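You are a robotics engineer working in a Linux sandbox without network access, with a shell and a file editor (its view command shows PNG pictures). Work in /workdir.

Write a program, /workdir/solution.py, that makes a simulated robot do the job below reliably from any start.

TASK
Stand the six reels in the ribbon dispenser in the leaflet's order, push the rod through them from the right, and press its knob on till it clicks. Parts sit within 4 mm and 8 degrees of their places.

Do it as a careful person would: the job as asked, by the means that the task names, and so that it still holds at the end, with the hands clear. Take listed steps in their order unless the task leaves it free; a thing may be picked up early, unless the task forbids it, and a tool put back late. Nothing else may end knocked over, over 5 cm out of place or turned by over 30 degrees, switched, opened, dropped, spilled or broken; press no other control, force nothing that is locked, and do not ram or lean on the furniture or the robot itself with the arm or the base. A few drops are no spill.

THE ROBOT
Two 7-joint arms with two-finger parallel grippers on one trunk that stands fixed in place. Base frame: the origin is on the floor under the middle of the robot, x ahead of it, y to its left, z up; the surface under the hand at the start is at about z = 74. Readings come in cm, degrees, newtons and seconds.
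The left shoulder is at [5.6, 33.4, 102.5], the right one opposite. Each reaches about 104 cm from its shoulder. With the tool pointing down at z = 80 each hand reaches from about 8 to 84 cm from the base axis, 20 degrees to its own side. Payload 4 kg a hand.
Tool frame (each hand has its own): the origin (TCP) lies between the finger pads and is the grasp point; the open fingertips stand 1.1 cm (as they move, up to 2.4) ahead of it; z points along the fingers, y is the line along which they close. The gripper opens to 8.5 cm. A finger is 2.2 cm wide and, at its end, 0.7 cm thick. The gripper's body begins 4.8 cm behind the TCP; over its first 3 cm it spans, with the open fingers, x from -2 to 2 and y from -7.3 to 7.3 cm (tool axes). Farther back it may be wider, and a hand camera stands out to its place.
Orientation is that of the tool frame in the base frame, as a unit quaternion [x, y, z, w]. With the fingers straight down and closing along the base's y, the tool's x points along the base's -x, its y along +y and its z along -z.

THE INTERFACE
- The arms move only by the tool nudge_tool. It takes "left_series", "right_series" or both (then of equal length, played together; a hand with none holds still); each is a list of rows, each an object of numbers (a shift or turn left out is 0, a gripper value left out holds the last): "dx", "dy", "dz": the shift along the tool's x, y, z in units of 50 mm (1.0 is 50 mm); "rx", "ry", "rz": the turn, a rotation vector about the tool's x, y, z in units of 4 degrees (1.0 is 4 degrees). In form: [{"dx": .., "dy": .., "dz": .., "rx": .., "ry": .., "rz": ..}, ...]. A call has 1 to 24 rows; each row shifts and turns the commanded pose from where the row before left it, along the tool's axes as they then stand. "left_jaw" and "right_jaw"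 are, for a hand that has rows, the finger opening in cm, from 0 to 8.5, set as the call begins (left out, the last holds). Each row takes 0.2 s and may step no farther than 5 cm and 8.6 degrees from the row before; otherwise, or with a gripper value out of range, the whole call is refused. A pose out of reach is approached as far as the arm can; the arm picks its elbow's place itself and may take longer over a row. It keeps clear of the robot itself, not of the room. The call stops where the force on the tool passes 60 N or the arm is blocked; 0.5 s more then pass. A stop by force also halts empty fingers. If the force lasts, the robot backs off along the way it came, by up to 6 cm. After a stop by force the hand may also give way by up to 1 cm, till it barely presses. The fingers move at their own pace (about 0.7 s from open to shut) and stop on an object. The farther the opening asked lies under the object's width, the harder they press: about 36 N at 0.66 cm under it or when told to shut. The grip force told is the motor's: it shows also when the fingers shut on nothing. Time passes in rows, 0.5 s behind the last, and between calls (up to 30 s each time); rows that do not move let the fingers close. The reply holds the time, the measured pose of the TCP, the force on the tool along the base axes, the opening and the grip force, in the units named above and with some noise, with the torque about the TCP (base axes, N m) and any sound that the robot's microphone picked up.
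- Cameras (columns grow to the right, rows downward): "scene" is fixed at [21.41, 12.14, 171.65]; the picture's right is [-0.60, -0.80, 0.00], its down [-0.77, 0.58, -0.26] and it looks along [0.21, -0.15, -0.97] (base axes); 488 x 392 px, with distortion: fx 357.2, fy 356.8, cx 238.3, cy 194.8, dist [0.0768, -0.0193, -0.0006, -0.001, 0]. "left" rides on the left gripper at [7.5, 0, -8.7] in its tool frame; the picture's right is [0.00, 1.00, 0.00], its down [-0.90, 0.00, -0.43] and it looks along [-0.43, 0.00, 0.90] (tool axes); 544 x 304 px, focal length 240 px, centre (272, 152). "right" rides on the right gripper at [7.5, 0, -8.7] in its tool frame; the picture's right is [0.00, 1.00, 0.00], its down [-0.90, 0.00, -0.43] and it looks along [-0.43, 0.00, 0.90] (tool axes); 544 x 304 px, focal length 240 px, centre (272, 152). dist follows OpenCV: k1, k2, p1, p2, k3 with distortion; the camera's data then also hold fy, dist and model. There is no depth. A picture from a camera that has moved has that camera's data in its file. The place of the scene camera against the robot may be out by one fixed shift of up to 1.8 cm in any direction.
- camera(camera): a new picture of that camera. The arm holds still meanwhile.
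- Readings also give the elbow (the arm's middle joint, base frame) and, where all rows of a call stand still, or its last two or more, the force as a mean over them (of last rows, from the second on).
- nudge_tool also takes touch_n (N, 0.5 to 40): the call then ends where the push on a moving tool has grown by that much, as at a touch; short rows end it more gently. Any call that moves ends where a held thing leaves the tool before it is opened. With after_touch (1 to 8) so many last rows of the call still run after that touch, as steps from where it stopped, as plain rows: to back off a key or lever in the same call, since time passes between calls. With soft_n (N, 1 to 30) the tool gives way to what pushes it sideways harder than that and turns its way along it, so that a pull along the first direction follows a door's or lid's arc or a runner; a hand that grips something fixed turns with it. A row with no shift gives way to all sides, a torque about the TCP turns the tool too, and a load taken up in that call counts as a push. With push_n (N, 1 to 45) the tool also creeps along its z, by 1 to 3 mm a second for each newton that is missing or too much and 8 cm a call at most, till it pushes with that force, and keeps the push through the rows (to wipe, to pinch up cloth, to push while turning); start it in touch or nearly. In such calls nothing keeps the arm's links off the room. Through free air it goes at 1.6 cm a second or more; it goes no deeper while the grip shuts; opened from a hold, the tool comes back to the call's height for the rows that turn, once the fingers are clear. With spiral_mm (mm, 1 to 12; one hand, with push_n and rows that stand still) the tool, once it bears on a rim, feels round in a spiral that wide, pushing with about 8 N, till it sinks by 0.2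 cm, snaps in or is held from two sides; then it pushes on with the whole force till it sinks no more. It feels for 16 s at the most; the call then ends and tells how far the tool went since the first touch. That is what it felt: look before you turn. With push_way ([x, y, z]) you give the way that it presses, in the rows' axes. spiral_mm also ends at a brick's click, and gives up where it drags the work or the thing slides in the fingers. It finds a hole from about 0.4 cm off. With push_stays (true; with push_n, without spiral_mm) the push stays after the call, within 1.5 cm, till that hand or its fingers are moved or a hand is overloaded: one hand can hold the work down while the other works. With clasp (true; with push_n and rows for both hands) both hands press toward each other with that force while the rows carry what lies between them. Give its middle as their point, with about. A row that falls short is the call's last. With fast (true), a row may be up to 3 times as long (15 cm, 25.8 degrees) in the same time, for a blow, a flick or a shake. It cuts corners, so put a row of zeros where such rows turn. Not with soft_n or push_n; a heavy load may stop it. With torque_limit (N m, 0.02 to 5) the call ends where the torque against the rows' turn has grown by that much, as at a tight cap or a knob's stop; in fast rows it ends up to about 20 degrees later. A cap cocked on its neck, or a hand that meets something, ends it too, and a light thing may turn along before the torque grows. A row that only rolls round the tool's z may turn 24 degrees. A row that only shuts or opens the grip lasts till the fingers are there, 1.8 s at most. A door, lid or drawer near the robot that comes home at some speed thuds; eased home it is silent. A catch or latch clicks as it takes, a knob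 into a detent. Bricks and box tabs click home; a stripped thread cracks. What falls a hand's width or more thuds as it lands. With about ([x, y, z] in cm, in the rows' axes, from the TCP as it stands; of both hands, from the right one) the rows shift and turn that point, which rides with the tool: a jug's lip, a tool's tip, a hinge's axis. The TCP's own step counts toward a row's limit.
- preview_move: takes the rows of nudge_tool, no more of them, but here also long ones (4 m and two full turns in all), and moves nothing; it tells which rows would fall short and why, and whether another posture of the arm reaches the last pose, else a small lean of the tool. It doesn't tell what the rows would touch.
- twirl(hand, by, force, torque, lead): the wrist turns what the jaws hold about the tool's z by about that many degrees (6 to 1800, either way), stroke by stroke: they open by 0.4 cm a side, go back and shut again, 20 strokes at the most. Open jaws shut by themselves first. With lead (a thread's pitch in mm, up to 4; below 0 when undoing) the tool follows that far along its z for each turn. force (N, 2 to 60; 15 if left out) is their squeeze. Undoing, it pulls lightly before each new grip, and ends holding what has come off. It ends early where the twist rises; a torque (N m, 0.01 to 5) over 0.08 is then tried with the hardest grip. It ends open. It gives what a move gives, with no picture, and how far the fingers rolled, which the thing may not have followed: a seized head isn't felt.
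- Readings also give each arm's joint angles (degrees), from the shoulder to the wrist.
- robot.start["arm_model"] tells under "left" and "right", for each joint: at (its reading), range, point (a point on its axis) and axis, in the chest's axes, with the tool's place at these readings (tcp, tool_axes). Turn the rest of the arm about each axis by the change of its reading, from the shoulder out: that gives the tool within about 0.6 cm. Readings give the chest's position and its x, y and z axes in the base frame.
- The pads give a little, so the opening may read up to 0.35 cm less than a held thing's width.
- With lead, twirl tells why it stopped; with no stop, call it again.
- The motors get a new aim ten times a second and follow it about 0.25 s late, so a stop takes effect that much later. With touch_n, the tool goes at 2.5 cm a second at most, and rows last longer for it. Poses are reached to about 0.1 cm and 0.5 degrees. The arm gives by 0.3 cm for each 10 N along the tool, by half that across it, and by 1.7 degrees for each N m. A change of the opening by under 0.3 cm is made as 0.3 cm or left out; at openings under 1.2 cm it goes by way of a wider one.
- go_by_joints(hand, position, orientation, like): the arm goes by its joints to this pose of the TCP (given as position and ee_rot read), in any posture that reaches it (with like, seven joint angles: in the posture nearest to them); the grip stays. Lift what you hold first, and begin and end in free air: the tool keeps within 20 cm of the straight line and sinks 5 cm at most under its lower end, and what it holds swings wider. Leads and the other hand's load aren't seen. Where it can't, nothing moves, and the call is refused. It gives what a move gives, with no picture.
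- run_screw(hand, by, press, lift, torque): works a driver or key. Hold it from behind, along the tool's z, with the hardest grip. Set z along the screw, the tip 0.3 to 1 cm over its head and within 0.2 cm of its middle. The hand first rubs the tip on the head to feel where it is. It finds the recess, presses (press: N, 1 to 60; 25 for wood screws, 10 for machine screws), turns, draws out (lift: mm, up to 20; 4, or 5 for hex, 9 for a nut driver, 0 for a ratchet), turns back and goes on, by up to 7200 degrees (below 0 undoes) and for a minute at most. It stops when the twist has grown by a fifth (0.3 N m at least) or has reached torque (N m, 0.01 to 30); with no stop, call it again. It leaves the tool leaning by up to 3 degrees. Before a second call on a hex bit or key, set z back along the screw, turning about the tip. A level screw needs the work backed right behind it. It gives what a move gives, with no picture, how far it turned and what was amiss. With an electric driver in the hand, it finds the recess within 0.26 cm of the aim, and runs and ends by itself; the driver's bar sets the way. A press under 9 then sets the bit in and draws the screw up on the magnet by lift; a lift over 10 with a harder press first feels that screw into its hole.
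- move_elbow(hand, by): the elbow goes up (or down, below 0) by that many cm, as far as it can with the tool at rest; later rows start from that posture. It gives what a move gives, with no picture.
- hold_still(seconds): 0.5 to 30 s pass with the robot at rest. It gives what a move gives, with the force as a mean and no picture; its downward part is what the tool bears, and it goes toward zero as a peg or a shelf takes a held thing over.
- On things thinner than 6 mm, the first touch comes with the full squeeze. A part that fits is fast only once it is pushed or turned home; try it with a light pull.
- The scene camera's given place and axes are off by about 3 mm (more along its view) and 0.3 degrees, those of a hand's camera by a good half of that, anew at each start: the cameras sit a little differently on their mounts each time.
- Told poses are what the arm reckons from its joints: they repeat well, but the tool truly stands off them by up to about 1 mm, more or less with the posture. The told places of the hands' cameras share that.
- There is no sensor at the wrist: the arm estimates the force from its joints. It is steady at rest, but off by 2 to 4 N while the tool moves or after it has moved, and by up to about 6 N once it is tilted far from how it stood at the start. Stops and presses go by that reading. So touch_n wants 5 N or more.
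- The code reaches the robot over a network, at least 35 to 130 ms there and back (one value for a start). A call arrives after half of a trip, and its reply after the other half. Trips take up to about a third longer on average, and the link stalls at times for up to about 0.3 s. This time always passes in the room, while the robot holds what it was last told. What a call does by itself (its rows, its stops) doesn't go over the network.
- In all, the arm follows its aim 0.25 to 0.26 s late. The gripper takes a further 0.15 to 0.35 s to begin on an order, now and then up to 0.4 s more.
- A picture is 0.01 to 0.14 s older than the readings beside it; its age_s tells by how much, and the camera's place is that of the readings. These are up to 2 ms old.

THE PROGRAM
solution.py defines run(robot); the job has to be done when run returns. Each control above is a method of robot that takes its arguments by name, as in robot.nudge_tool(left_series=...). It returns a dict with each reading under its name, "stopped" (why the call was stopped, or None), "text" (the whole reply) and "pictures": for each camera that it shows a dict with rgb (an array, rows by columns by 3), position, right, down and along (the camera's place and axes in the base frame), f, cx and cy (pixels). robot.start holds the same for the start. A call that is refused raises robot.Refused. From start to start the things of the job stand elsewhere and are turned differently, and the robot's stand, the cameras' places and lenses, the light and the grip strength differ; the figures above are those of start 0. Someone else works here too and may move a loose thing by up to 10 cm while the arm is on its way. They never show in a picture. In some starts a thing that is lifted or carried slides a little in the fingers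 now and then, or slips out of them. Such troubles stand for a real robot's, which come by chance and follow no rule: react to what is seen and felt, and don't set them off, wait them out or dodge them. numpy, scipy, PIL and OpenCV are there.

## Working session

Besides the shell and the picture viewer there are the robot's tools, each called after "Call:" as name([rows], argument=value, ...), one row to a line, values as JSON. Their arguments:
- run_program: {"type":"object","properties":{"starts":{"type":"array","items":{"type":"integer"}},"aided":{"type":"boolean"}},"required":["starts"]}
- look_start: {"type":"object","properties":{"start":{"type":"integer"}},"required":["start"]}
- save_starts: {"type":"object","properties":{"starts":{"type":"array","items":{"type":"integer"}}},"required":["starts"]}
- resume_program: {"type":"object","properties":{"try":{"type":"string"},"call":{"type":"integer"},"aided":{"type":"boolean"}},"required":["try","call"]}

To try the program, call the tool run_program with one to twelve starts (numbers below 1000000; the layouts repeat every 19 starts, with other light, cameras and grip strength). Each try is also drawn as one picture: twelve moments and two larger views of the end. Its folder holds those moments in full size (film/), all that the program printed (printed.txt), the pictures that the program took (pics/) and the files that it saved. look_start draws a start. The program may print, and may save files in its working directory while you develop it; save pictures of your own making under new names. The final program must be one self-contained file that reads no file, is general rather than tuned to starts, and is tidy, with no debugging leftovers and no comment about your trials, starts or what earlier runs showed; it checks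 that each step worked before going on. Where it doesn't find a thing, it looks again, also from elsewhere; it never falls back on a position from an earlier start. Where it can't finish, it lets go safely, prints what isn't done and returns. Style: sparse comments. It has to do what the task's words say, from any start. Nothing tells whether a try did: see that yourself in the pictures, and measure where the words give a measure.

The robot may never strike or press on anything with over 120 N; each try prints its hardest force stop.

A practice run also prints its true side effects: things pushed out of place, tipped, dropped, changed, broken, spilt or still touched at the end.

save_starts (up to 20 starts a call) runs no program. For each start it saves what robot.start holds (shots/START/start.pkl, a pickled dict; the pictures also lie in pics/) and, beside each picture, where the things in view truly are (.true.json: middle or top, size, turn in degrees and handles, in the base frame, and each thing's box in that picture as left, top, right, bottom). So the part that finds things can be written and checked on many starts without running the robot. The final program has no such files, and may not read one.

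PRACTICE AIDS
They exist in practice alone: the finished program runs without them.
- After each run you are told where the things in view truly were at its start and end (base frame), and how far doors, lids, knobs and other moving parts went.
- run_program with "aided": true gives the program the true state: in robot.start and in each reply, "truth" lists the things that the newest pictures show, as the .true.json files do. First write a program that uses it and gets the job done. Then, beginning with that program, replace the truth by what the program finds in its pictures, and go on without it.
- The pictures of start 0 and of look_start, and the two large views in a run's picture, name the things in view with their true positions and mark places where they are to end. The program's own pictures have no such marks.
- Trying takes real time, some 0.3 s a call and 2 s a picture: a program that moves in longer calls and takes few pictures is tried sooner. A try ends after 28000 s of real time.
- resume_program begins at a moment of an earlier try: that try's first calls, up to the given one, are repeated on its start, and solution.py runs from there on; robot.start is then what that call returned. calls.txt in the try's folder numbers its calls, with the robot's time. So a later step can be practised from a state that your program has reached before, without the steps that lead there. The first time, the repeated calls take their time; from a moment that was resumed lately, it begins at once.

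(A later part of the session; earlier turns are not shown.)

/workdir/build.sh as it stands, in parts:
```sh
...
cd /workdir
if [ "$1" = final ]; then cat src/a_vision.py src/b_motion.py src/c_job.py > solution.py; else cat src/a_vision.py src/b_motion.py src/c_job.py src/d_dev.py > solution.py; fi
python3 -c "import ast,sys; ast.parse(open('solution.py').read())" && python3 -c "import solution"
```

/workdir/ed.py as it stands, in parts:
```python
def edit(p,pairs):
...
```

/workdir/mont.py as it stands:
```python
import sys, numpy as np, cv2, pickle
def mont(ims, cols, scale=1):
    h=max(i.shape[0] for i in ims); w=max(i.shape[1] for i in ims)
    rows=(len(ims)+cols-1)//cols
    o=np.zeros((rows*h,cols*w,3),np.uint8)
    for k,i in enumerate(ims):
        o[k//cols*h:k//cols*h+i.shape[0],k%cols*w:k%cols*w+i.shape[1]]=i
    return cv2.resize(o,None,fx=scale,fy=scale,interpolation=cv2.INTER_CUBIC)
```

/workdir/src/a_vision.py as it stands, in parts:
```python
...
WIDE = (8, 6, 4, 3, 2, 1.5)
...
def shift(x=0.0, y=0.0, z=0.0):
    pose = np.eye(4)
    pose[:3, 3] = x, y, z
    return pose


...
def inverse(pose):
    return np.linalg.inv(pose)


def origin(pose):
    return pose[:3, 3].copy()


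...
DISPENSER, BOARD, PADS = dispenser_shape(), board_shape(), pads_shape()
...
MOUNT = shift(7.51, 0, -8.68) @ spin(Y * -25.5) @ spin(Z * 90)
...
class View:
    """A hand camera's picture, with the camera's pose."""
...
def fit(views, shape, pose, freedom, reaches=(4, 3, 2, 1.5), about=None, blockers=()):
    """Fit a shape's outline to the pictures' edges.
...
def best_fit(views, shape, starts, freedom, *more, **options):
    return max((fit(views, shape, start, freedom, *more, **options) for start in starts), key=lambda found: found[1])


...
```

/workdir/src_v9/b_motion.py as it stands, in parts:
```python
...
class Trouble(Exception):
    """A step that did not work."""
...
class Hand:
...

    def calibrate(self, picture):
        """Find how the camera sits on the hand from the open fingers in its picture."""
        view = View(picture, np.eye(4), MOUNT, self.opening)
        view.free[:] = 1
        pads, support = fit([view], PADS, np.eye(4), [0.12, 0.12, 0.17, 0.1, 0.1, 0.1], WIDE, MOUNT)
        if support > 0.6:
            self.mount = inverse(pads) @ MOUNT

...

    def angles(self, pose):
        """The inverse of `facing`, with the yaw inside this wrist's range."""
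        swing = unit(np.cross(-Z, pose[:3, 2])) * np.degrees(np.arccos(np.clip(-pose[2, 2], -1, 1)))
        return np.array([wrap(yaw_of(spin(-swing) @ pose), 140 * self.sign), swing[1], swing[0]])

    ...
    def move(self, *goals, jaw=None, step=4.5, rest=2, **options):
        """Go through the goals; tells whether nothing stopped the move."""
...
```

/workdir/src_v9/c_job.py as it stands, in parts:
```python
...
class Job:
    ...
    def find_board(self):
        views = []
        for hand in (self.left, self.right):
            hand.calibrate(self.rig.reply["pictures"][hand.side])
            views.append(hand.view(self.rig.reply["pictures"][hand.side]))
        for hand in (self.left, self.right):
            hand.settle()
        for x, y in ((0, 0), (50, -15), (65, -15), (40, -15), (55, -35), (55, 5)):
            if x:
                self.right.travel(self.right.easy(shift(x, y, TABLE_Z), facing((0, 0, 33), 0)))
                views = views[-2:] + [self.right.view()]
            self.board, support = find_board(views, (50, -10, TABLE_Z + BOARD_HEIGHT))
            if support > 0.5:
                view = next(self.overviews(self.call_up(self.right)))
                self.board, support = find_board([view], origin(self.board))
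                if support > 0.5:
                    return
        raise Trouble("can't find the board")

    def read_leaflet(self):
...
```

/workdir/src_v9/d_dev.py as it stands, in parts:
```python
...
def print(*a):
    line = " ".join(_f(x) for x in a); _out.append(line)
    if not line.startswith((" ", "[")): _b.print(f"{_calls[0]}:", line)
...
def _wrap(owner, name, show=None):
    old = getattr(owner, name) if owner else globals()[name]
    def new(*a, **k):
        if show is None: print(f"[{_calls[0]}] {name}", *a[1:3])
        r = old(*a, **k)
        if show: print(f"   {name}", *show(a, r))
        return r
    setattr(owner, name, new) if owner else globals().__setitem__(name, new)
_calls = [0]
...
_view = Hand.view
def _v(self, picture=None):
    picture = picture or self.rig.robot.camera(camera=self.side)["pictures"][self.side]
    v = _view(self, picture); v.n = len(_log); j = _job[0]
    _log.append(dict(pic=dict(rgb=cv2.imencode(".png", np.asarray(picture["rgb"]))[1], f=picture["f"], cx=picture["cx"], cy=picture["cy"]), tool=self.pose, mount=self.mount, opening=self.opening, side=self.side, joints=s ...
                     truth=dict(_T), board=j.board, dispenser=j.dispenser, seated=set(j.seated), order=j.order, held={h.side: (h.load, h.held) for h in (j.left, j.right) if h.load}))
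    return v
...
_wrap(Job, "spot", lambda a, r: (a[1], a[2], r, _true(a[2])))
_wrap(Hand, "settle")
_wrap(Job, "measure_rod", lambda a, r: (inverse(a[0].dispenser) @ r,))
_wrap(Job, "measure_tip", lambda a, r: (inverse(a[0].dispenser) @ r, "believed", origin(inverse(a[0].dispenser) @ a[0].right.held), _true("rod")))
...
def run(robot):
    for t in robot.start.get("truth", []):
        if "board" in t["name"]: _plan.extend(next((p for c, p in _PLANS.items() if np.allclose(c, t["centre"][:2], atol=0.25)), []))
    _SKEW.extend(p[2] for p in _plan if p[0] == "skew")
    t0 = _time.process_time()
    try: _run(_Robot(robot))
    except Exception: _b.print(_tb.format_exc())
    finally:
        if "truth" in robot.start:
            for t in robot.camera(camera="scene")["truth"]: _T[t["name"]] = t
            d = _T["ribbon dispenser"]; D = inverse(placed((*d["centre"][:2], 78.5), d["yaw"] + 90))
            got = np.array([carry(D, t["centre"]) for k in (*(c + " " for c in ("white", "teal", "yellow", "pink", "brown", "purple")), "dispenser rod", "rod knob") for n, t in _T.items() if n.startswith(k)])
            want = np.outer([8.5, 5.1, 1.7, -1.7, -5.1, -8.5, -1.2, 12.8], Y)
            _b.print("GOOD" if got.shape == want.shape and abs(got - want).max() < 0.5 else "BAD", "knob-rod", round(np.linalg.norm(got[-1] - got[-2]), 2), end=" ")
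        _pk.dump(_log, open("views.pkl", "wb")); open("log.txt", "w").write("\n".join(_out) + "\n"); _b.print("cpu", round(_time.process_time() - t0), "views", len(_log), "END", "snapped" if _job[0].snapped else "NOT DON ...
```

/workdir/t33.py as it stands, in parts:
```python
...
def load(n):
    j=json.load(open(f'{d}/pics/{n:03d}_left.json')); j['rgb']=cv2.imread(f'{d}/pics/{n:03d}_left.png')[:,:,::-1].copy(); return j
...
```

View /workdir/pics/m1.png

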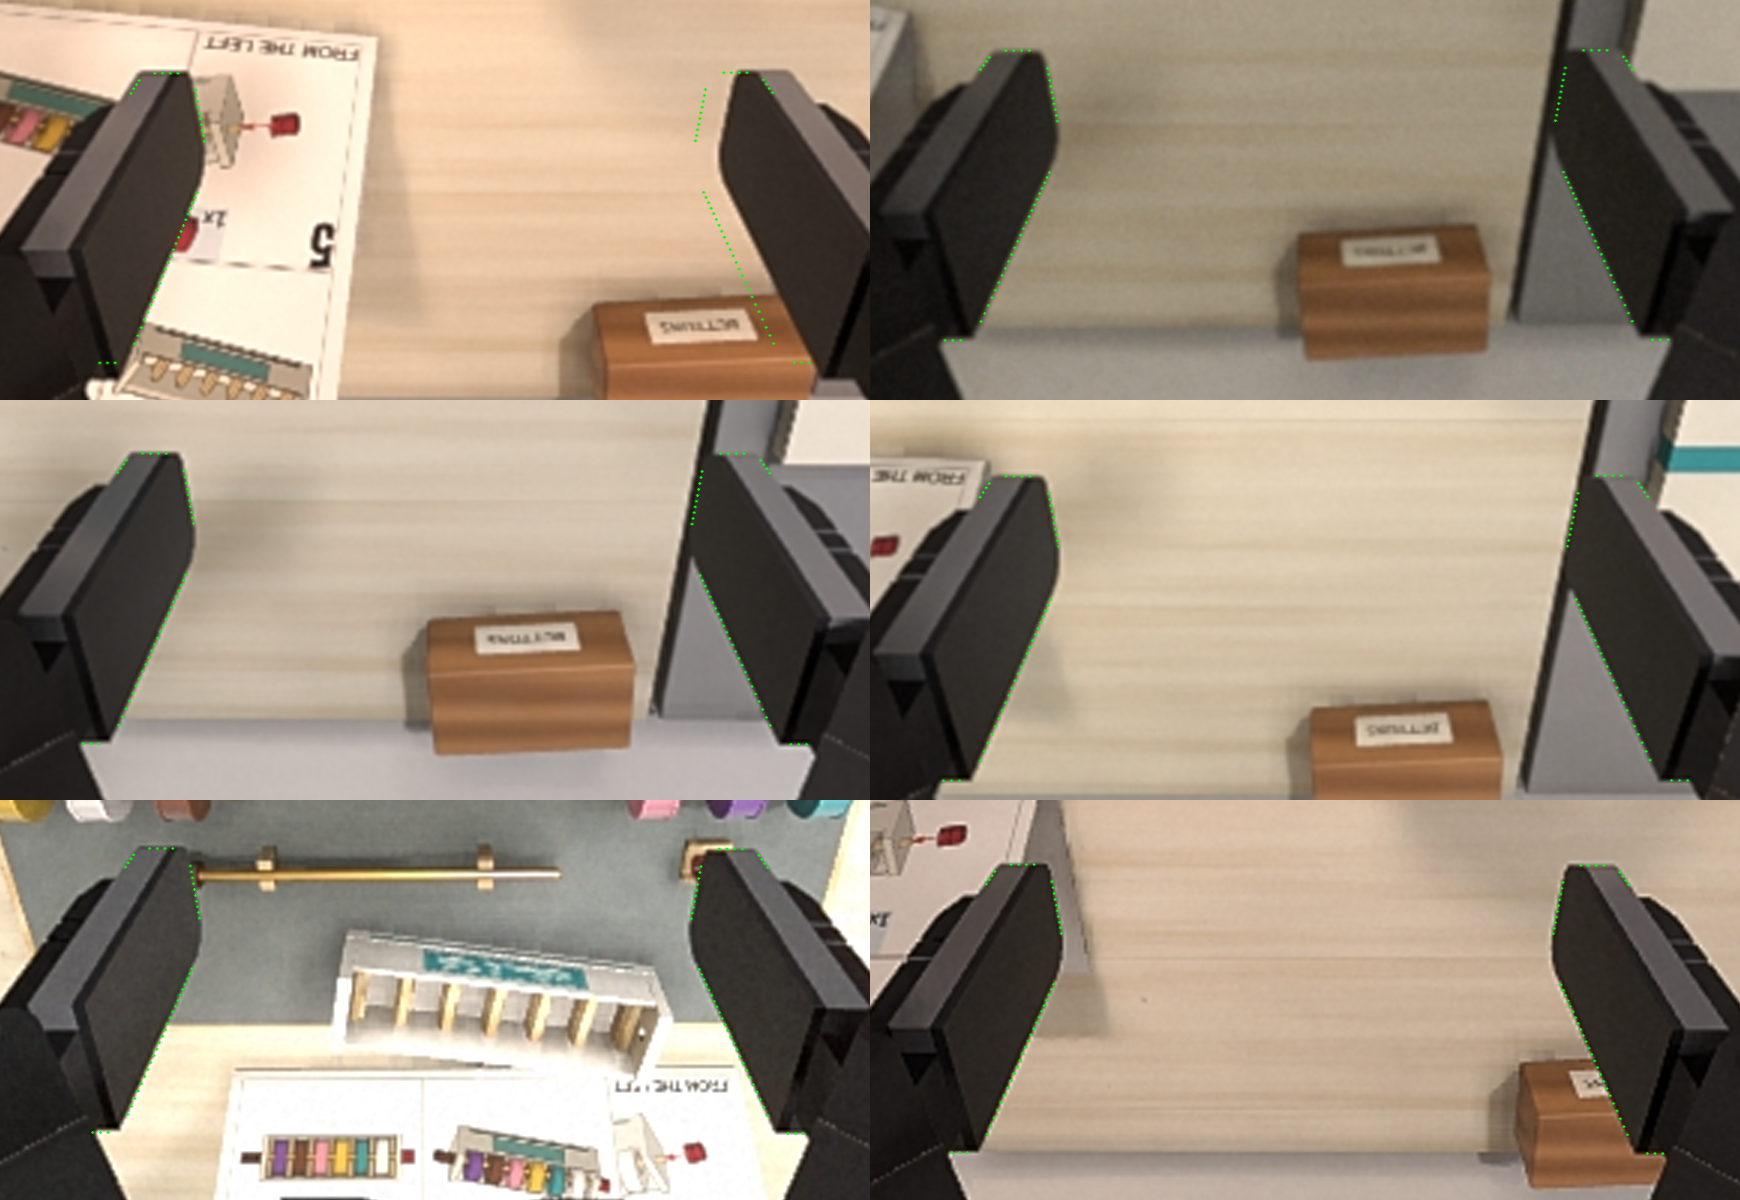

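```bash
cd /workdir && sed -n 88,124p runs/057_start115/log.txt | cut -c1-200; echo; grep -n -A45 "thread_rod" runs/057_start100/log.txt | head -70 | cut -c1-200;  echo; grep -n -A32 "thread_rod" runs/057_start136/log.txt | head -40 | cut -c1-200
```

```text
   follow_dispenser (v27) ([47.89 -1.8  78.42] yaw 1.7 rise 0.0, 0.89) TRUE [47.9, -1.8, 77.3] -88.0 0
   filled v27 purple 1.00
[113] bring_rod
   spot v28 rod [39.13  2.35 76.32] yaw 1.6 rise -0.2 TRUE [39.4, -11.6, 76.6] -178.0 90
[118] take right rod
   set_jaw 0.96 1.77 22.80
   follow_dispenser (v30) ([48.03 -1.9  78.42] yaw 2.1 rise 0.0, 0.72) TRUE [47.9, -1.8, 77.3] -88.0 0
   find_dispenser (v30) ([48.03 -1.9  78.42] yaw 2.1 rise 0.0, 0.72) TRUE [47.9, -1.8, 77.3] -88.0 0
[126] thread_rod
   follow_dispenser (v31, v32) ([48.03 -1.32 78.42] yaw 2.0 rise 0.0, 0.64) TRUE [47.9, -1.8, 77.3] -88.0 0
   find_dispenser (v31, v32) ([48.07 -1.33 78.42] yaw 1.9 rise -0.0, 0.64) TRUE [47.9, -1.8, 77.3] -88.0 0
   measure_rod [  0.11 -15.46   0.29] yaw -0.0 rise 0.4
   follow_dispenser (v33, v34) ([48.02 -1.36 78.42] yaw 2.0 rise 0.0, 0.58) TRUE [47.9, -1.8, 77.3] -88.0 0
   find_dispenser (v33, v34) ([47.86 -1.34 78.42] yaw 1.8 rise -0.0, 0.64) TRUE [47.9, -1.8, 77.3] -88.0 0
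   measure_rod [  0.18 -13.07  -0.09] yaw 0.2 rise -0.1
   follow_dispenser (v35, v36) ([48.3  -1.37 78.42] yaw 1.8 rise -0.0, 0.63) TRUE [47.9, -1.8, 77.3] -88.0 0
   find_dispenser (v35, v36) ([48.3  -1.02 78.42] yaw 1.8 rise -0.0, 0.47) TRUE [47.9, -1.8, 77.3] -88.0 0
   measure_rod [ -0.45 -13.01   0.15] yaw 0.1 rise -0.1
   follow_dispenser (v37, v38) ([47.84 -1.33 78.42] yaw 1.9 rise -0.0, 0.66) TRUE [47.9, -1.8, 77.3] -88.0 0
   find_dispenser (v37, v38) ([47.84 -1.33 78.42] yaw 1.8 rise -0.0, 0.66) TRUE [47.9, -1.8, 77.3] -88.0 0
   measure_rod [  0.15 -13.1   -0.15] yaw 1.2 rise 0.4
   slide right -10.70 -10.68 (-0.60, -0.70, -2.30)
   shove v39 v40 -0.01
   feed_rod (-1, -10.70) True -10.67 [47.84 -1.34 78.42] TRUE [47.9, -1.8, 77.3] -88.0 0
   slide right -4 -4.03 (-0.30, 0.40, -1.80)
   shove v41 v42 -0.03
   slide right 3 2.99 (1.10, -1.70, -2.00)
   shove v41 v43 -0.03
   slide right 10.30 10.32 (1.30, 0.70, -1.60)
   shove v41 v44 0.05
   feed_rod (1, -4, 3, 10.30) True 10.25 [47.84 -1.3  78.42] TRUE [47.9, -1.8, 77.3] -89.0 0
   slide right 11.70 11.57 (0.60, -4.00, -0.70)
   shove v45 v46 1.15
   feed_rod (1, 11.70, 12.85) False 10.42 [47.8  -0.15 78.42] TRUE [47.9, -0.7, 77.3] -89.0 0
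   filled v47 brass 0.61
[180] press_knob
[180] take_knob

80:[118] thread_rod
81-   follow_dispenser (v29, v30) ([48.84  5.92 78.48] yaw -1.6 rise -0.0, 0.69) TRUE [48.7, 6.0, 77.3] -92.0 0
82-   find_dispenser (v29, v30) ([48.84  5.92 78.48] yaw -1.6 rise -0.0, 0.69) TRUE [48.7, 6.0, 77.3] -92.0 0
83-   measure_rod [ -0.28 -14.5   -0.4 ] yaw -0.2 rise 0.1
84-   follow_dispenser (v31, v32) ([48.87  5.94 78.48] yaw -1.6 rise -0.0, 0.69) TRUE [48.7, 6.0, 77.3] -92.0 0
85-   find_dispenser (v31, v32) ([48.87  5.94 78.48] yaw -1.6 rise -0.0, 0.68) TRUE [48.7, 6.0, 77.3] -92.0 0
86-   measure_rod [ -0.05 -12.47  -0.09] yaw -0.0 rise -0.0
87-   slide right -10.70 -10.84 (-0.30, -3.60, -0.20)
88-   shove v33 v34 0.86
89-   feed_rod (-1, -10.70) False -11.70 [48.89  6.8  78.48] TRUE [48.7, 6.9, 77.3] -92.0 0
90-   slide right -12.50 -12.34 (1.00, 2.00, -0.40)
91-   follow_dispenser (v35, v36) ([48.89  6.82 78.48] yaw -1.7 rise -0.0, 0.65) TRUE [48.7, 6.9, 77.3] -92.0 0
92-   find_dispenser (v35, v36) ([48.96  6.86 78.48] yaw -1.8 rise 0.0, 0.66) TRUE [48.7, 6.9, 77.3] -92.0 0
93-   measure_rod [ -0.08 -12.37  -0.02] yaw 0.1 rise -0.1
94-   slide right -10.70 -10.86 (-0.40, -4.40, -0.60)
95-   shove v37 v38 0.89
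96-   feed_rod (-1, -10.70) False -11.75 [48.92  7.71 78.48] TRUE [48.7, 7.7, 77.3] -92.0 0
97-   slide right -12.50 -12.33 (-0.30, 0.00, -1.10)
98-   follow_dispenser (v39, v40) ([48.94  7.72 78.48] yaw -1.6 rise -0.0, 0.72) TRUE [48.7, 7.7, 77.3] -92.0 0
99-   find_dispenser (v39, v40) ([49.    7.75 78.48] yaw -1.8 rise 0.0, 0.67) TRUE [48.7, 7.7, 77.3] -92.0 0
100-   measure_rod [ -0.03 -12.37   0.06] yaw 0.1 rise -0.1
101-   slide right -10.70 -10.96 (-0.60, -5.30, -0.50)
102-   shove v41 v42 0.83
103-   feed_rod (-1, -10.70) False -11.79 [48.96  8.55 78.48] TRUE [48.8, 8.6, 77.3] -92.0 0
104-   slide right -12.50 -12.24 (-0.90, 1.20, -1.00)
105-   follow_dispenser (v43, v44) ([48.99  8.52 78.48] yaw -1.4 rise -0.0, 0.66) TRUE [48.8, 8.6, 77.3] -92.0 0
106-   find_dispenser (v43, v44) ([48.99  8.52 78.48] yaw -1.4 rise -0.0, 0.66) TRUE [48.8, 8.6, 77.3] -92.0 0
107-   measure_rod [ -0.17 -12.29  -0.06] yaw -0.1 rise -0.2
108-   slide right -10.70 -10.83 (1.90, -3.50, 0.00)
109-   shove v45 v46 0.99
110-   feed_rod (-1, -10.70) False -11.82 [49.02  9.51 78.48] TRUE [48.8, 9.6, 77.3] -92.0 0
111-   slide right -12.50 -12.35 (0.10, 0.30, -1.20)
112-   follow_dispenser (v47, v48) ([49.11  9.52 78.48] yaw -1.8 rise -0.0, 0.67) TRUE [48.8, 9.6, 77.3] -92.0 0
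113-   find_dispenser (v47, v48) ([49.11  9.53 78.48] yaw -1.8 rise -0.0, 0.68) TRUE [48.8, 9.6, 77.3] -92.0 0
114-   measure_rod [ -0.09 -12.4    0.09] yaw 0.0 rise -0.1
115-   follow_dispenser (v49, v50) ([49.09  9.54 78.48] yaw -1.7 rise -0.0, 0.68) TRUE [48.8, 9.6, 77.3] -92.0 0
116-   find_dispenser (v49, v50) ([49.01  9.49 78.48] yaw -1.5 rise -0.0, 0.64) TRUE [48.8, 9.6, 77.3] -92.0 0
117-   measure_rod [  0.18 -12.49   0.04] yaw 0.0 rise -0.1
118-   slide right -10.70 -10.81 (0.70, -3.60, 0.20)
119-   shove v51 v52 1.05
120-   feed_rod (-1, -10.70) False -11.87 [49.12 10.59 78.48] TRUE [48.8, 10.6, 77.3] -92.0 0
121-   slide right -12.50 -12.42 (0.80, 1.00, -0.20)
122-   follow_dispenser (v53, v54) ([49.11 10.62 78.48] yaw -1.6 rise -0.0, 0.69) TRUE [48.8, 10.6, 77.3] -92.0 0
123-   find_dispenser (v53, v54) ([49.04 10.58 78.48] yaw -1.5 rise -0.0, 0.68) TRUE [48.8, 10.6, 77.3] -92.0 0
124-   measure_rod [  0.14 -12.43  -0.07] yaw 0.0 rise -0.2
125-   follow_dispenser (v55, v56) ([49.11 10.62 78.48] yaw -1.6 rise -0.0, 0.69) TRUE [48.8, 10.6, 77.3] -92.0 0
--
166:[251] thread_rod
167-   follow_dispenser (v66, v67) ([48.71  6.05 78.48] yaw -1.4 rise -0.0, 0.68) TRUE [48.8, 6.1, 77.3] -92.0 0
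168-   find_dispenser (v66, v67) ([48.71  6.05 78.48] yaw -1.4 rise -0.0, 0.68) TRUE [48.8, 6.1, 77.3] -92.0 0
169-   measure_rod [  0.12 -14.3   -0.53] yaw 0.1 rise -0.2
170-   follow_dispenser (v68, v69) ([49.07  6.09 78.48] yaw -1.4 rise -0.0, 0.65) TRUE [48.8, 6.1, 77.3] -92.0 0
171-   find_dispenser (v68, v69) ([49.    6.05 78.48] yaw -1.2 rise 0.0, 0.70) TRUE [48.8, 6.1, 77.3] -92.0 0
172-   measure_rod [ -0.37 -12.48  -0.06] yaw 0.2 rise -0.3
173-   follow_dispenser (v70, v71) ([49.01  6.04 78.48] yaw -1.2 rise 0.0, 0.69) TRUE [48.8, 6.1, 77.3] -92.0 0
174-   find_dispenser (v70, v71) ([49.08  6.08 78.48] yaw -1.3 rise -0.0, 0.69) TRUE [48.8, 6.1, 77.3] -92.0 0
175-   measure_rod [ -0.1  -12.53  -0.01] yaw 0.1 rise 0.2
176-   slide right -10.70 -10.88 (0.00, -2.80, -1.50)
177-   shove v72 v73 0.89
178-   feed_rod (-1, -10.70) False -11.78 [49.03  6.93 78.48] TRUE [48.8, 7.0, 77.3] -92.0 0
179-   slide right -12.50 -12.24 (-0.90, 1.20, -1.50)
180-   follow_dispenser (v74, v75) ([49.01  6.96 78.48] yaw -1.1 rise 0.0, 0.67) TRUE [48.8, 7.0, 77.3] -92.0 0
181-   find_dispenser (v74, v75) ([48.66  6.97 78.48] yaw -1.3 rise 0.0, 0.64) TRUE [48.8, 7.0, 77.3] -92.0 0
182-   measure_rod [ -0.03 -12.3    0.05] yaw 0.1 rise 0.0
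183-   slide right -10.70 -10.90 (0.30, -3.90, -0.30)
184-   shove v76 v77 0.93
185-   feed_rod (-1, -10.70) False -11.83 [49.03  7.89 78.48] TRUE [48.9, 7.9, 77.3] -91.0 0
186-   slide right -12.50 -12.29 (-0.50, 0.90, -1.00)
187-   follow_dispenser (v78, v79) ([49.07  7.83 78.48] yaw -1.0 rise 0.0, 0.65) TRUE [48.9, 7.9, 77.3] -91.0 0
188-   find_dispenser (v78, v79) ([49.07  7.83 78.48] yaw -1.0 rise -0.0, 0.65) TRUE [48.9, 7.9, 77.3] -91.0 0

78:[116] thread_rod
79-   follow_dispenser (v29, v30) ([46.71 -5.18 78.41] yaw -0.9 rise -0.0, 0.67) TRUE [46.5, -5.0, 77.3] -91.0 0
80-   find_dispenser (v29, v30) ([46.71 -5.18 78.41] yaw -0.9 rise -0.0, 0.66) TRUE [46.5, -5.0, 77.3] -91.0 0
81-   measure_rod [ -0.34 -13.96  -0.19] yaw -0.3 rise 0.1
82-   follow_dispenser (v31, v32) ([46.72 -5.17 78.41] yaw -0.8 rise -0.0, 0.63) TRUE [46.5, -5.0, 77.3] -91.0 0
83-   find_dispenser (v31, v32) ([46.72 -4.87 78.41] yaw -0.8 rise -0.0, 0.61) TRUE [46.5, -5.0, 77.3] -91.0 0
84-   measure_rod [ -0.02 -12.57  -0.  ] yaw 0.2 rise 0.2
85-   slide right -10.70 -10.90 (1.30, -3.00, -0.40)
86-   shove v33 v34 0.75
87-   feed_rod (-1, -10.70) False -11.65 [46.73 -4.42 78.41] TRUE [46.6, -4.2, 77.3] -91.0 0
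88-   slide right -12.50 -12.26 (0.90, 1.10, 0.40)
89-   follow_dispenser (v35, v36) ([46.74 -4.12 78.41] yaw -0.6 rise -0.0, 0.60) TRUE [46.6, -4.2, 77.3] -91.0 0
90-   find_dispenser (v35, v36) ([46.74 -4.12 78.41] yaw -0.6 rise -0.0, 0.60) TRUE [46.6, -4.2, 77.3] -91.0 0
91-Setback: the dispenser isn't where it was.
92-[157] put_back left
93-[158] put_back right
94-   set_jaw 3.47 3.43 0.10
95-[163] search_dispenser right
96-   find_dispenser (v37) ([46.46 -4.26 78.41] yaw -0.7 rise 0.0, 0.91) TRUE [46.6, -4.2, 77.3] -91.0 0
97-   spot v37 white None TRUE [46.5, 4.2, 78.4] 179.0 90
98-   spot v37 brown None TRUE [46.4, -9.4, 78.5] 179.0 90
99-   spot v37 pink None TRUE [46.7, -6.0, 78.5] -1.0 90
100-   spot v37 purple None TRUE [46.5, -12.8, 78.5] -1.0 90
101-   spot v37 teal None TRUE [46.7, 0.8, 78.5] -1.0 90
102-   spot v37 yellow None TRUE [46.5, -2.6, 78.5] 180.0 90
103-   spot v37 knob [35.24 10.79 75.61] yaw 37.1 rise 90.0 TRUE [35.3, 10.5, 76.2] 159.0 93
104-   spot v37 rod [35.28 -0.11 75.99] yaw -1.2 rise 0.4 TRUE [35.1, -14.0, 76.6] 179.0 90
105-[167] straighten
106-   follow_dispenser (v38) ([46.56 -4.26 78.41] yaw -0.7 rise 0.0, 0.86) TRUE [46.6, -4.2, 77.3] -91.0 0
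107-   follow_dispenser (v39) ([46.53 -4.2  78.41] yaw -0.7 rise 0.0, 0.82) TRUE [46.6, -4.2, 77.3] -91.0 0
108-   filled v39 white 1.00
109-   filled v39 teal 1.00
110-   filled v39 yellow 1.00
--
119:[184] thread_rod
120-   follow_dispenser (v43, v44) ([46.46 -3.21 78.41] yaw -0.9 rise 0.0, 0.65) TRUE [46.6, -4.2, 77.3] -91.0 0
121-   find_dispenser (v43, v44) ([46.77 -4.42 78.41] yaw -0.8 rise -0.0, 0.56) TRUE [46.6, -4.2, 77.3] -91.0 0
122-   measure_rod [ -0.06 -15.16  -0.33] yaw -0.2 rise -0.0
123-   follow_dispenser (v45, v46) ([46.71 -4.23 78.41] yaw -1.0 rise 0.0, 0.68) TRUE [46.5, -4.0, 77.3] -91.0 0
124-   find_dispenser (v45, v46) ([46.39 -3.87 78.41] yaw -1.1 rise 0.0, 0.66) TRUE [46.5, -4.0, 77.3] -91.0 0
```

```bash
cd /workdir && cat > t40.py <<'E'
from ov import *
R=[]
t=time.time()
for s in range(100,260):
  st=pickle.load(open(f'shots/{s}/start.pkl','rb'))
  for side in ('left','right'):
    p=st['pictures'][side]
    v=View(p,np.eye(4),MOUNT,st[side+'_opening']); v.free[:]=1
    F=[0.12,0.12,0.17,0.1,0.1,0.1]
    a,sa=fit([v],PADS,np.eye(4),F,WIDE,MOUNT)
    starts=[shift(*o) for o in itertools.product((-0.2,0.2),repeat=3)]
    b,sb=best_fit([v],PADS,starts,F,WIDE,MOUNT)
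    c,sc=fit([v],PADS,b,F,(2,1.5),MOUNT)
    m=lambda q: origin(inverse(MOUNT)@inverse(q)@MOUNT)
    R.append([s,side=='left',sa,sb,sc,*m(a),*m(b),*m(c)])
R=np.array(R); print(time.time()-t)
print('std',R[:,8:11].std(0),'mean',R[:,8:11].mean(0),'max',abs(R[:,8:11]).max(0))
d=np.linalg.norm(R[:,5:8]-R[:,8:11],axis=1); print(np.percentile(d,[50,90,99]))
for i in np.argsort(-d)[:8]: print(R[i])
print(np.percentile(R[:,3],[0,1,5,10,20,50]))
E
python3 t40.py; python3 ov.py 57.134 0 2 30 35 45 50
```

```text
23.427603483200073
std [0.11 0.1  0.21] mean [ 0.01  0.01 -0.01] max [0.42 0.3  0.65]
[0.01 0.01 0.02]
[115.     1.     0.12   0.88   0.88  -0.23  -0.15  -0.16  -0.42  -0.02   0.46  -0.41  -0.02   0.47]
[135.     0.     0.75   0.79   0.79   0.09   0.1   -0.21   0.09   0.11  -0.23   0.09   0.11  -0.23]
[116.     1.     0.79   0.83   0.81   0.11   0.03  -0.26   0.11   0.04  -0.27   0.11   0.04  -0.27]
[144.     1.     0.79   0.79   0.79   0.05  -0.02  -0.32   0.06  -0.03  -0.31   0.06  -0.03  -0.32]
[175.     1.     0.85   0.88   0.83   0.05  -0.05   0.     0.05  -0.07   0.01   0.05  -0.06   0.  ]
[203.     1.     0.81   0.81   0.81   0.11  -0.04  -0.36   0.12  -0.05  -0.36   0.12  -0.04  -0.37]
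[221.     1.     0.88   0.88   0.88   0.25  -0.1   -0.34   0.26  -0.11  -0.34   0.26  -0.1   -0.35]
[136.     1.     0.58   0.6    0.58  -0.1    0.18   0.02  -0.11   0.18   0.03  -0.11   0.18   0.02]
[0.6  0.71 0.75 0.79 0.83 0.9 ]
```

View /workdir/pics/m1.png

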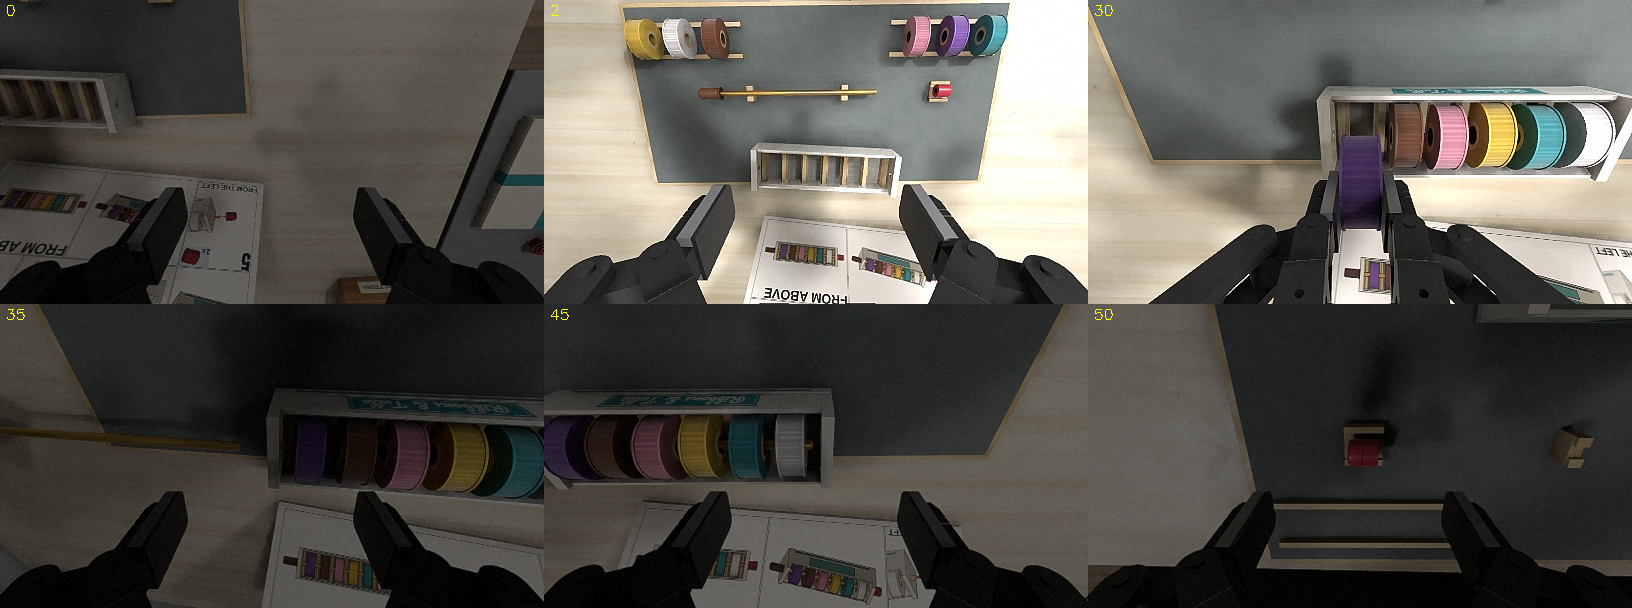

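```bash
cd /workdir && cat > e22.py <<'E'
from ed import edit
edit('src/b_motion.py',[(("    def calibrate(self, picture):","    def angles(self, pose):"),'''    def picture(self):
        return self.rig.robot.camera(camera=self.side)["pictures"][self.side]

    def view(self):
        return View(self.picture(), self.pose, self.mount, self.opening)

    def calibrate(self):
        """Find how the camera sits on the hand from the open fingers, if need be against other backgrounds."""
        starts = [shift(*offset) for offset in itertools.product((-0.2, 0.2), repeat=3)]
        home, best = self.aim, 0.3
        for x, y in ((0, 0), (0, -8), (-6, -3), (-6, 7)):
            self.move(shift(x, y * self.sign) @ home)
            view = View(self.picture(), np.eye(4), MOUNT, self.opening)
            view.free[:] = 1
            pads, support = best_fit([view], PADS, starts, [0.12, 0.12, 0.17, 0.1, 0.1, 0.1], WIDE, MOUNT)
            if support > best:
                self.mount, best = inverse(pads) @ MOUNT, support
            if best > 0.76:
                return

''')])
edit('src/c_job.py',[("""            hand.calibrate(self.rig.reply["pictures"][hand.side])
            views.append(hand.view(self.rig.reply["pictures"][hand.side]))
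""","""            hand.calibrate()
            views.append(hand.view())
"""),("""                    return
        raise Trouble("can't find the board")""","""                    return
        self.board = None
        raise Trouble("can't find the board")""")])
edit('src/d_dev.py',[("""def _v(self, picture=None):
    picture = picture or self.rig.robot.camera(camera=self.side)["pictures"][self.side]
    v = _view(self, picture); v.n""","""_picture, _SPOIL, _last = Hand.picture, {}, [None]
def _p(self):
    picture = _picture(self); how = _SPOIL.get(self.side)
    if how:
        rgb = np.float32(picture["rgb"]) * np.float32(how.get("gain", 1))
        if "blur" in how: rgb = cv2.GaussianBlur(rgb, (0, 0), how["blur"])
        rgb += np.random.normal(0, how.get("noise", 0), rgb.shape)
        picture = dict(picture, rgb=np.uint8(rgb.clip(0, 255).round()))
    _last[0] = picture
    return picture
Hand.picture = _p
def _v(self):
    v = _view(self); picture = _last[0]; v.n"""),
("""    t0 = _time.process_time()""","""    _SPOIL.update({p[1]: p[2] for p in _plan if p[0] == "spoil"})
    t0 = _time.process_time()"""),
("""_wrap(Hand, "settle")""","""_wrap(Hand, "settle")
_wrap(Hand, "calibrate", lambda a, r: (a[0], origin(inverse(MOUNT) @ a[0].mount), _calls[0]))""")])
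E
cat ed.py; python3 e22.py; sed -n '/def picture/,/def span/p' src/b_motion.py; ./build.sh
```

```text
def edit(p,pairs):
    s=open(p).read()
    for a,b in pairs:
        if isinstance(a,tuple):
            i=s.index(a[0]); j=s.index(a[1],i) if a[1] else len(s); s=s[:i]+b+s[j:]
        else:
            assert s.count(a)==1,(s.count(a),a); s=s.replace(a,b)
    open(p,'w').write(s)
    def picture(self):
        return self.rig.robot.camera(camera=self.side)["pictures"][self.side]

    def view(self):
        return View(self.picture(), self.pose, self.mount, self.opening)

    def calibrate(self):
        """Find how the camera sits on the hand from the open fingers, if need be against other backgrounds."""
        starts = [shift(*offset) for offset in itertools.product((-0.2, 0.2), repeat=3)]
        home, best = self.aim, 0.3
        for x, y in ((0, 0), (0, -8), (-6, -3), (-6, 7)):
            self.move(shift(x, y * self.sign) @ home)
            view = View(self.picture(), np.eye(4), MOUNT, self.opening)
            view.free[:] = 1
            pads, support = best_fit([view], PADS, starts, [0.12, 0.12, 0.17, 0.1, 0.1, 0.1], WIDE, MOUNT)
            if support > best:
                self.mount, best = inverse(pads) @ MOUNT, support
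            if best > 0.76:
                return

    def angles(self, pose):
        """The inverse of `facing`, with the yaw inside this wrist's range."""
        swing = unit(np.cross(-Z, pose[:3, 2])) * np.degrees(np.arccos(np.clip(-pose[2, 2], -1, 1)))
        return np.array([wrap(yaw_of(spin(-swing) @ pose), 140 * self.sign), swing[1], swing[0]])

    def span(self, pose):
```

Call:
run_program(starts=[115,100,136,182,190,102], aided=true)

```text
start 115: the program ran to its end; ended at 422 s after 247 calls; force stops 0; side effects: none; picture: runs/058_start115/film.png
truly, at the start (base frame, cm): ribbon dispenser middle [51.8, -5.6, 77.3], turned 88.0 degrees; white tulle reel middle [32.1, -27.3, 77.3], turned 2.0 degrees; teal tulle reel middle [30.9, 17.5, 77.3], turned 2.0 degrees; yellow satin reel middle [32.2, -32.5, 77.3], turned 2.0 degrees; pink lace reel middle [31.1, 7.1, 77.3], turned 2.0 degrees; brown velvet reel middle [31.9, -22.1, 77.3], turned 2.0 degrees; purple satin reel middle [31.0, 12.3, 77.3], turned 2.0 degrees; dispenser rod middle [39.4, -11.6, 76.6], turned -178.0 degrees; rod knob middle [38.7, 12.8, 76.2], turned 161.0 degrees; reel project board middle [40.9, -7.2, 75.3], turned -88.0 degrees; dispenser leaflet middle [74.3, 3.1, 87.3], turned -96.0 degrees
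truly, at the end (base frame, cm): ribbon dispenser middle [51.0, -5.2, 77.3], turned -89.0 degrees; white tulle reel middle [50.7, 3.2, 78.5], turned -179.0 degrees; teal tulle reel middle [51.0, -0.1, 78.5], turned 2.0 degrees; yellow satin reel middle [50.8, -3.6, 78.4], turned -179.0 degrees; pink lace reel middle [51.2, -7.0, 78.5], turned 1.0 degrees; brown velvet reel middle [51.0, -10.4, 78.5], turned -179.0 degrees; purple satin reel middle [51.4, -13.7, 78.5], turned 1.0 degrees; dispenser rod middle [51.1, -6.4, 78.4], turned -179.0 degrees; rod knob middle [50.8, 7.6, 78.4], turned -179.0 degrees
246: Done.
GOOD knob-rod 14.0 cpu 20 views 61 END snapped

start 100: the program ran to its end; ended at 416 s after 250 calls; force stops 0; side effects: none; picture: runs/058_start100/film.png
truly, at the start (base frame, cm): ribbon dispenser middle [48.7, 6.2, 77.3], turned 94.0 degrees; white tulle reel middle [28.7, -24.1, 77.3], turned -2.0 degrees; teal tulle reel middle [30.0, 20.7, 77.3], turned -2.0 degrees; yellow satin reel middle [28.6, -29.3, 77.3], turned -2.0 degrees; pink lace reel middle [29.7, 10.3, 77.3], turned -2.0 degrees; brown velvet reel middle [28.8, -18.9, 77.3], turned -2.0 degrees; purple satin reel middle [29.8, 15.5, 77.3], turned -2.0 degrees; dispenser rod middle [36.9, -8.9, 76.6], turned 178.0 degrees; rod knob middle [37.5, 15.5, 76.2], turned 158.0 degrees; reel project board middle [38.6, -4.6, 75.3], turned -92.0 degrees; dispenser leaflet middle [70.2, -8.8, 87.3], turned -101.0 degrees
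truly, at the end (base frame, cm): ribbon dispenser middle [48.7, 6.8, 77.3], turned -92.0 degrees; white tulle reel middle [49.1, 15.3, 78.4], turned -1.0 degrees; teal tulle reel middle [48.9, 11.9, 78.5], turned -2.0 degrees; yellow satin reel middle [48.8, 8.5, 78.5], turned -2.0 degrees; pink lace reel middle [48.7, 5.0, 78.5], turned -2.0 degrees; brown velvet reel middle [48.4, 1.7, 78.5], turned 178.0 degrees; purple satin reel middle [48.5, -1.7, 78.5], turned -2.0 degrees; dispenser rod middle [48.6, 5.6, 78.4], turned 178.0 degrees; rod knob middle [49.1, 19.6, 78.4], turned 178.0 degrees
249: Done.
GOOD knob-rod 14.01 cpu 20 views 56 END snapped

start 136: the program ran to its end; ended at 398 s after 229 calls; force stops 0; side effects: none; picture: runs/058_start136/film.png
truly, at the start (base frame, cm): ribbon dispenser middle [46.7, -5.3, 77.3], turned 75.0 degrees; white tulle reel middle [27.0, -29.3, 77.3], turned -1.0 degrees; teal tulle reel middle [27.7, 15.5, 77.3], turned -1.0 degrees; yellow satin reel middle [27.0, -34.5, 77.3], turned -1.0 degrees; pink lace reel middle [27.5, 5.1, 77.3], turned -1.0 degrees; brown velvet reel middle [27.1, -24.1, 77.3], turned -1.0 degrees; purple satin reel middle [27.6, 10.3, 77.3], turned -1.0 degrees; dispenser rod middle [35.0, -14.0, 76.6], turned 179.0 degrees; rod knob middle [35.3, 10.5, 76.2], turned 159.0 degrees; reel project board middle [36.7, -9.6, 75.3], turned -91.0 degrees; dispenser leaflet middle [67.8, -19.9, 87.3], turned -93.0 degrees
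truly, at the end (base frame, cm): ribbon dispenser middle [46.8, -5.4, 77.3], turned -91.0 degrees; white tulle reel middle [47.0, 3.0, 78.5], turned 178.0 degrees; teal tulle reel middle [47.0, -0.3, 78.5], turned -1.0 degrees; yellow satin reel middle [46.7, -3.7, 78.5], turned -1.0 degrees; pink lace reel middle [46.9, -7.1, 78.5], turned -1.0 degrees; brown velvet reel middle [46.6, -10.5, 78.5], turned 178.0 degrees; purple satin reel middle [46.7, -14.0, 78.4], turned -1.0 degrees; dispenser rod middle [46.7, -6.6, 78.4], turned 179.0 degrees; rod knob middle [46.9, 7.4, 78.4], turned 179.0 degrees
64: Setback: the yellow reel has slipped out of the right hand.
228: Done.
GOOD knob-rod 14.0 cpu 22 views 55 END snapped

start 182: the program ran to its end; ended at 363 s after 217 calls; force stops 0; side effects: none; picture: runs/058_start182/film.png
truly, at the start (base frame, cm): ribbon dispenser middle [46.5, -12.5, 77.3], turned -89.0 degrees; white tulle reel middle [28.3, -36.0, 77.3], turned 1.0 degrees; teal tulle reel middle [27.9, 8.8, 77.3], turned 1.0 degrees; yellow satin reel middle [28.4, -41.2, 77.3], turned 1.0 degrees; pink lace reel middle [28.0, -1.6, 77.3], turned 1.0 degrees; brown velvet reel middle [28.3, -30.8, 77.3], turned 1.0 degrees; purple satin reel middle [27.9, 3.6, 77.3], turned 1.0 degrees; dispenser rod middle [36.0, -20.5, 76.6], turned -179.0 degrees; rod knob middle [35.6, 3.9, 76.2], turned 160.0 degrees; dispenser leaflet middle [66.9, -16.2, 87.3], turned -98.0 degrees; reel project board middle [37.5, -16.1, 75.3], turned -89.0 degrees
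truly, at the end (base frame, cm): ribbon dispenser middle [46.5, -12.5, 77.3], turned -89.0 degrees; white tulle reel middle [46.3, -4.0, 78.4], turned -179.0 degrees; teal tulle reel middle [46.6, -7.4, 78.5], turned 1.0 degrees; yellow satin reel middle [46.4, -10.9, 78.5], turned -179.0 degrees; pink lace reel middle [46.7, -14.2, 78.5], turned 1.0 degrees; brown velvet reel middle [46.4, -17.7, 78.4], turned -179.0 degrees; purple satin reel middle [46.7, -21.1, 78.5], turned 0.0 degrees; dispenser rod middle [46.5, -13.7, 78.4], turned -179.0 degrees; rod knob middle [46.3, 0.3, 78.4], turned -179.0 degrees
216: Done.
GOOD knob-rod 14.0 cpu 29 views 53 END snapped

start 190: the program ran to its end; ended at 346 s after 189 calls; force stops 0; side effects: none; picture: runs/058_start190/film.png
truly, at the start (base frame, cm): ribbon dispenser middle [55.4, -5.5, 77.3], turned -90.0 degrees; white tulle reel middle [37.1, -28.8, 77.3], turned 0.0 degrees; teal tulle reel middle [37.1, 16.0, 77.3], turned 0.0 degrees; yellow satin reel middle [37.1, -34.0, 77.3], turned 0.0 degrees; pink lace reel middle [37.1, 5.6, 77.3], turned 0.0 degrees; brown velvet reel middle [37.1, -23.6, 77.3], turned 0.0 degrees; purple satin reel middle [37.1, 10.8, 77.3], turned 0.0 degrees; dispenser rod middle [44.9, -13.4, 76.6], turned -180.0 degrees; rod knob middle [44.8, 11.1, 76.2], turned 160.0 degrees; reel project board middle [46.4, -9.0, 75.3], turned -90.0 degrees; dispenser leaflet middle [80.2, -8.1, 87.3], turned -92.0 degrees
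truly, at the end (base frame, cm): ribbon dispenser middle [55.5, -5.6, 77.3], turned -90.0 degrees; white tulle reel middle [55.6, 2.8, 78.5], turned 0.0 degrees; teal tulle reel middle [55.6, -0.6, 78.4], turned 0.0 degrees; yellow satin reel middle [55.6, -3.9, 78.5], turned 0.0 degrees; pink lace reel middle [55.6, -7.3, 78.5], turned 0.0 degrees; brown velvet reel middle [55.4, -10.7, 78.5], turned -180.0 degrees; purple satin reel middle [55.6, -14.2, 78.4], turned 0.0 degrees; dispenser rod middle [55.4, -6.8, 78.4], turned -180.0 degrees; rod knob middle [55.4, 7.2, 78.4], turned -180.0 degrees
188: Done.
GOOD knob-rod 14.0 cpu 23 views 50 END snapped

start 102: the program ran to its end; ended at 1166 s after 774 calls; force stops 0; side effects: none; picture: runs/058_start102/film.png
truly, at the start (base frame, cm): ribbon dispenser middle [75.5, -11.8, 77.3], turned -99.0 degrees; white tulle reel middle [56.6, -37.2, 77.3], turned 1.0 degrees; teal tulle reel middle [56.2, 7.6, 77.3], turned 1.0 degrees; yellow satin reel middle [56.7, -42.4, 77.3], turned 1.0 degrees; pink lace reel middle [56.3, -2.8, 77.3], turned 1.0 degrees; brown velvet reel middle [56.6, -32.0, 77.3], turned 1.0 degrees; purple satin reel middle [56.3, 2.4, 77.3], turned 1.0 degrees; dispenser rod middle [64.3, -21.8, 76.6], turned -179.0 degrees; rod knob middle [64.0, 2.7, 76.2], turned 160.0 degrees; reel project board middle [65.8, -17.4, 75.3], turned -89.0 degrees
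truly, at the end (base frame, cm): ribbon dispenser middle [72.5, -8.2, 77.3], turned -90.0 degrees; white tulle reel middle [72.4, 0.2, 78.4], turned -180.0 degrees; teal tulle reel middle [72.3, -3.2, 78.4], turned -180.0 degrees; yellow satin reel middle [72.3, -6.6, 78.4], turned -180.0 degrees; pink lace reel middle [72.4, -10.0, 78.5], turned 0.0 degrees; brown velvet reel middle [72.4, -13.4, 78.4], turned 180.0 degrees; purple satin reel middle [72.4, -16.8, 78.4], turned 0.0 degrees; dispenser rod middle [72.5, -10.8, 78.4], turned 0.0 degrees; rod knob middle [63.9, 2.2, 76.2], turned 158.0 degrees
436: Setback: the knob doesn't click on.
522: Setback: the knob doesn't click on.
609: Setback: the knob doesn't click on.
695: Setback: the knob doesn't click on.
759: Setback: the left hand can't reach [72.  6. 80.].
773: Not done: the knob.
BAD knob-rod 15.74 cpu 76 views 160 END NOT DONE
```

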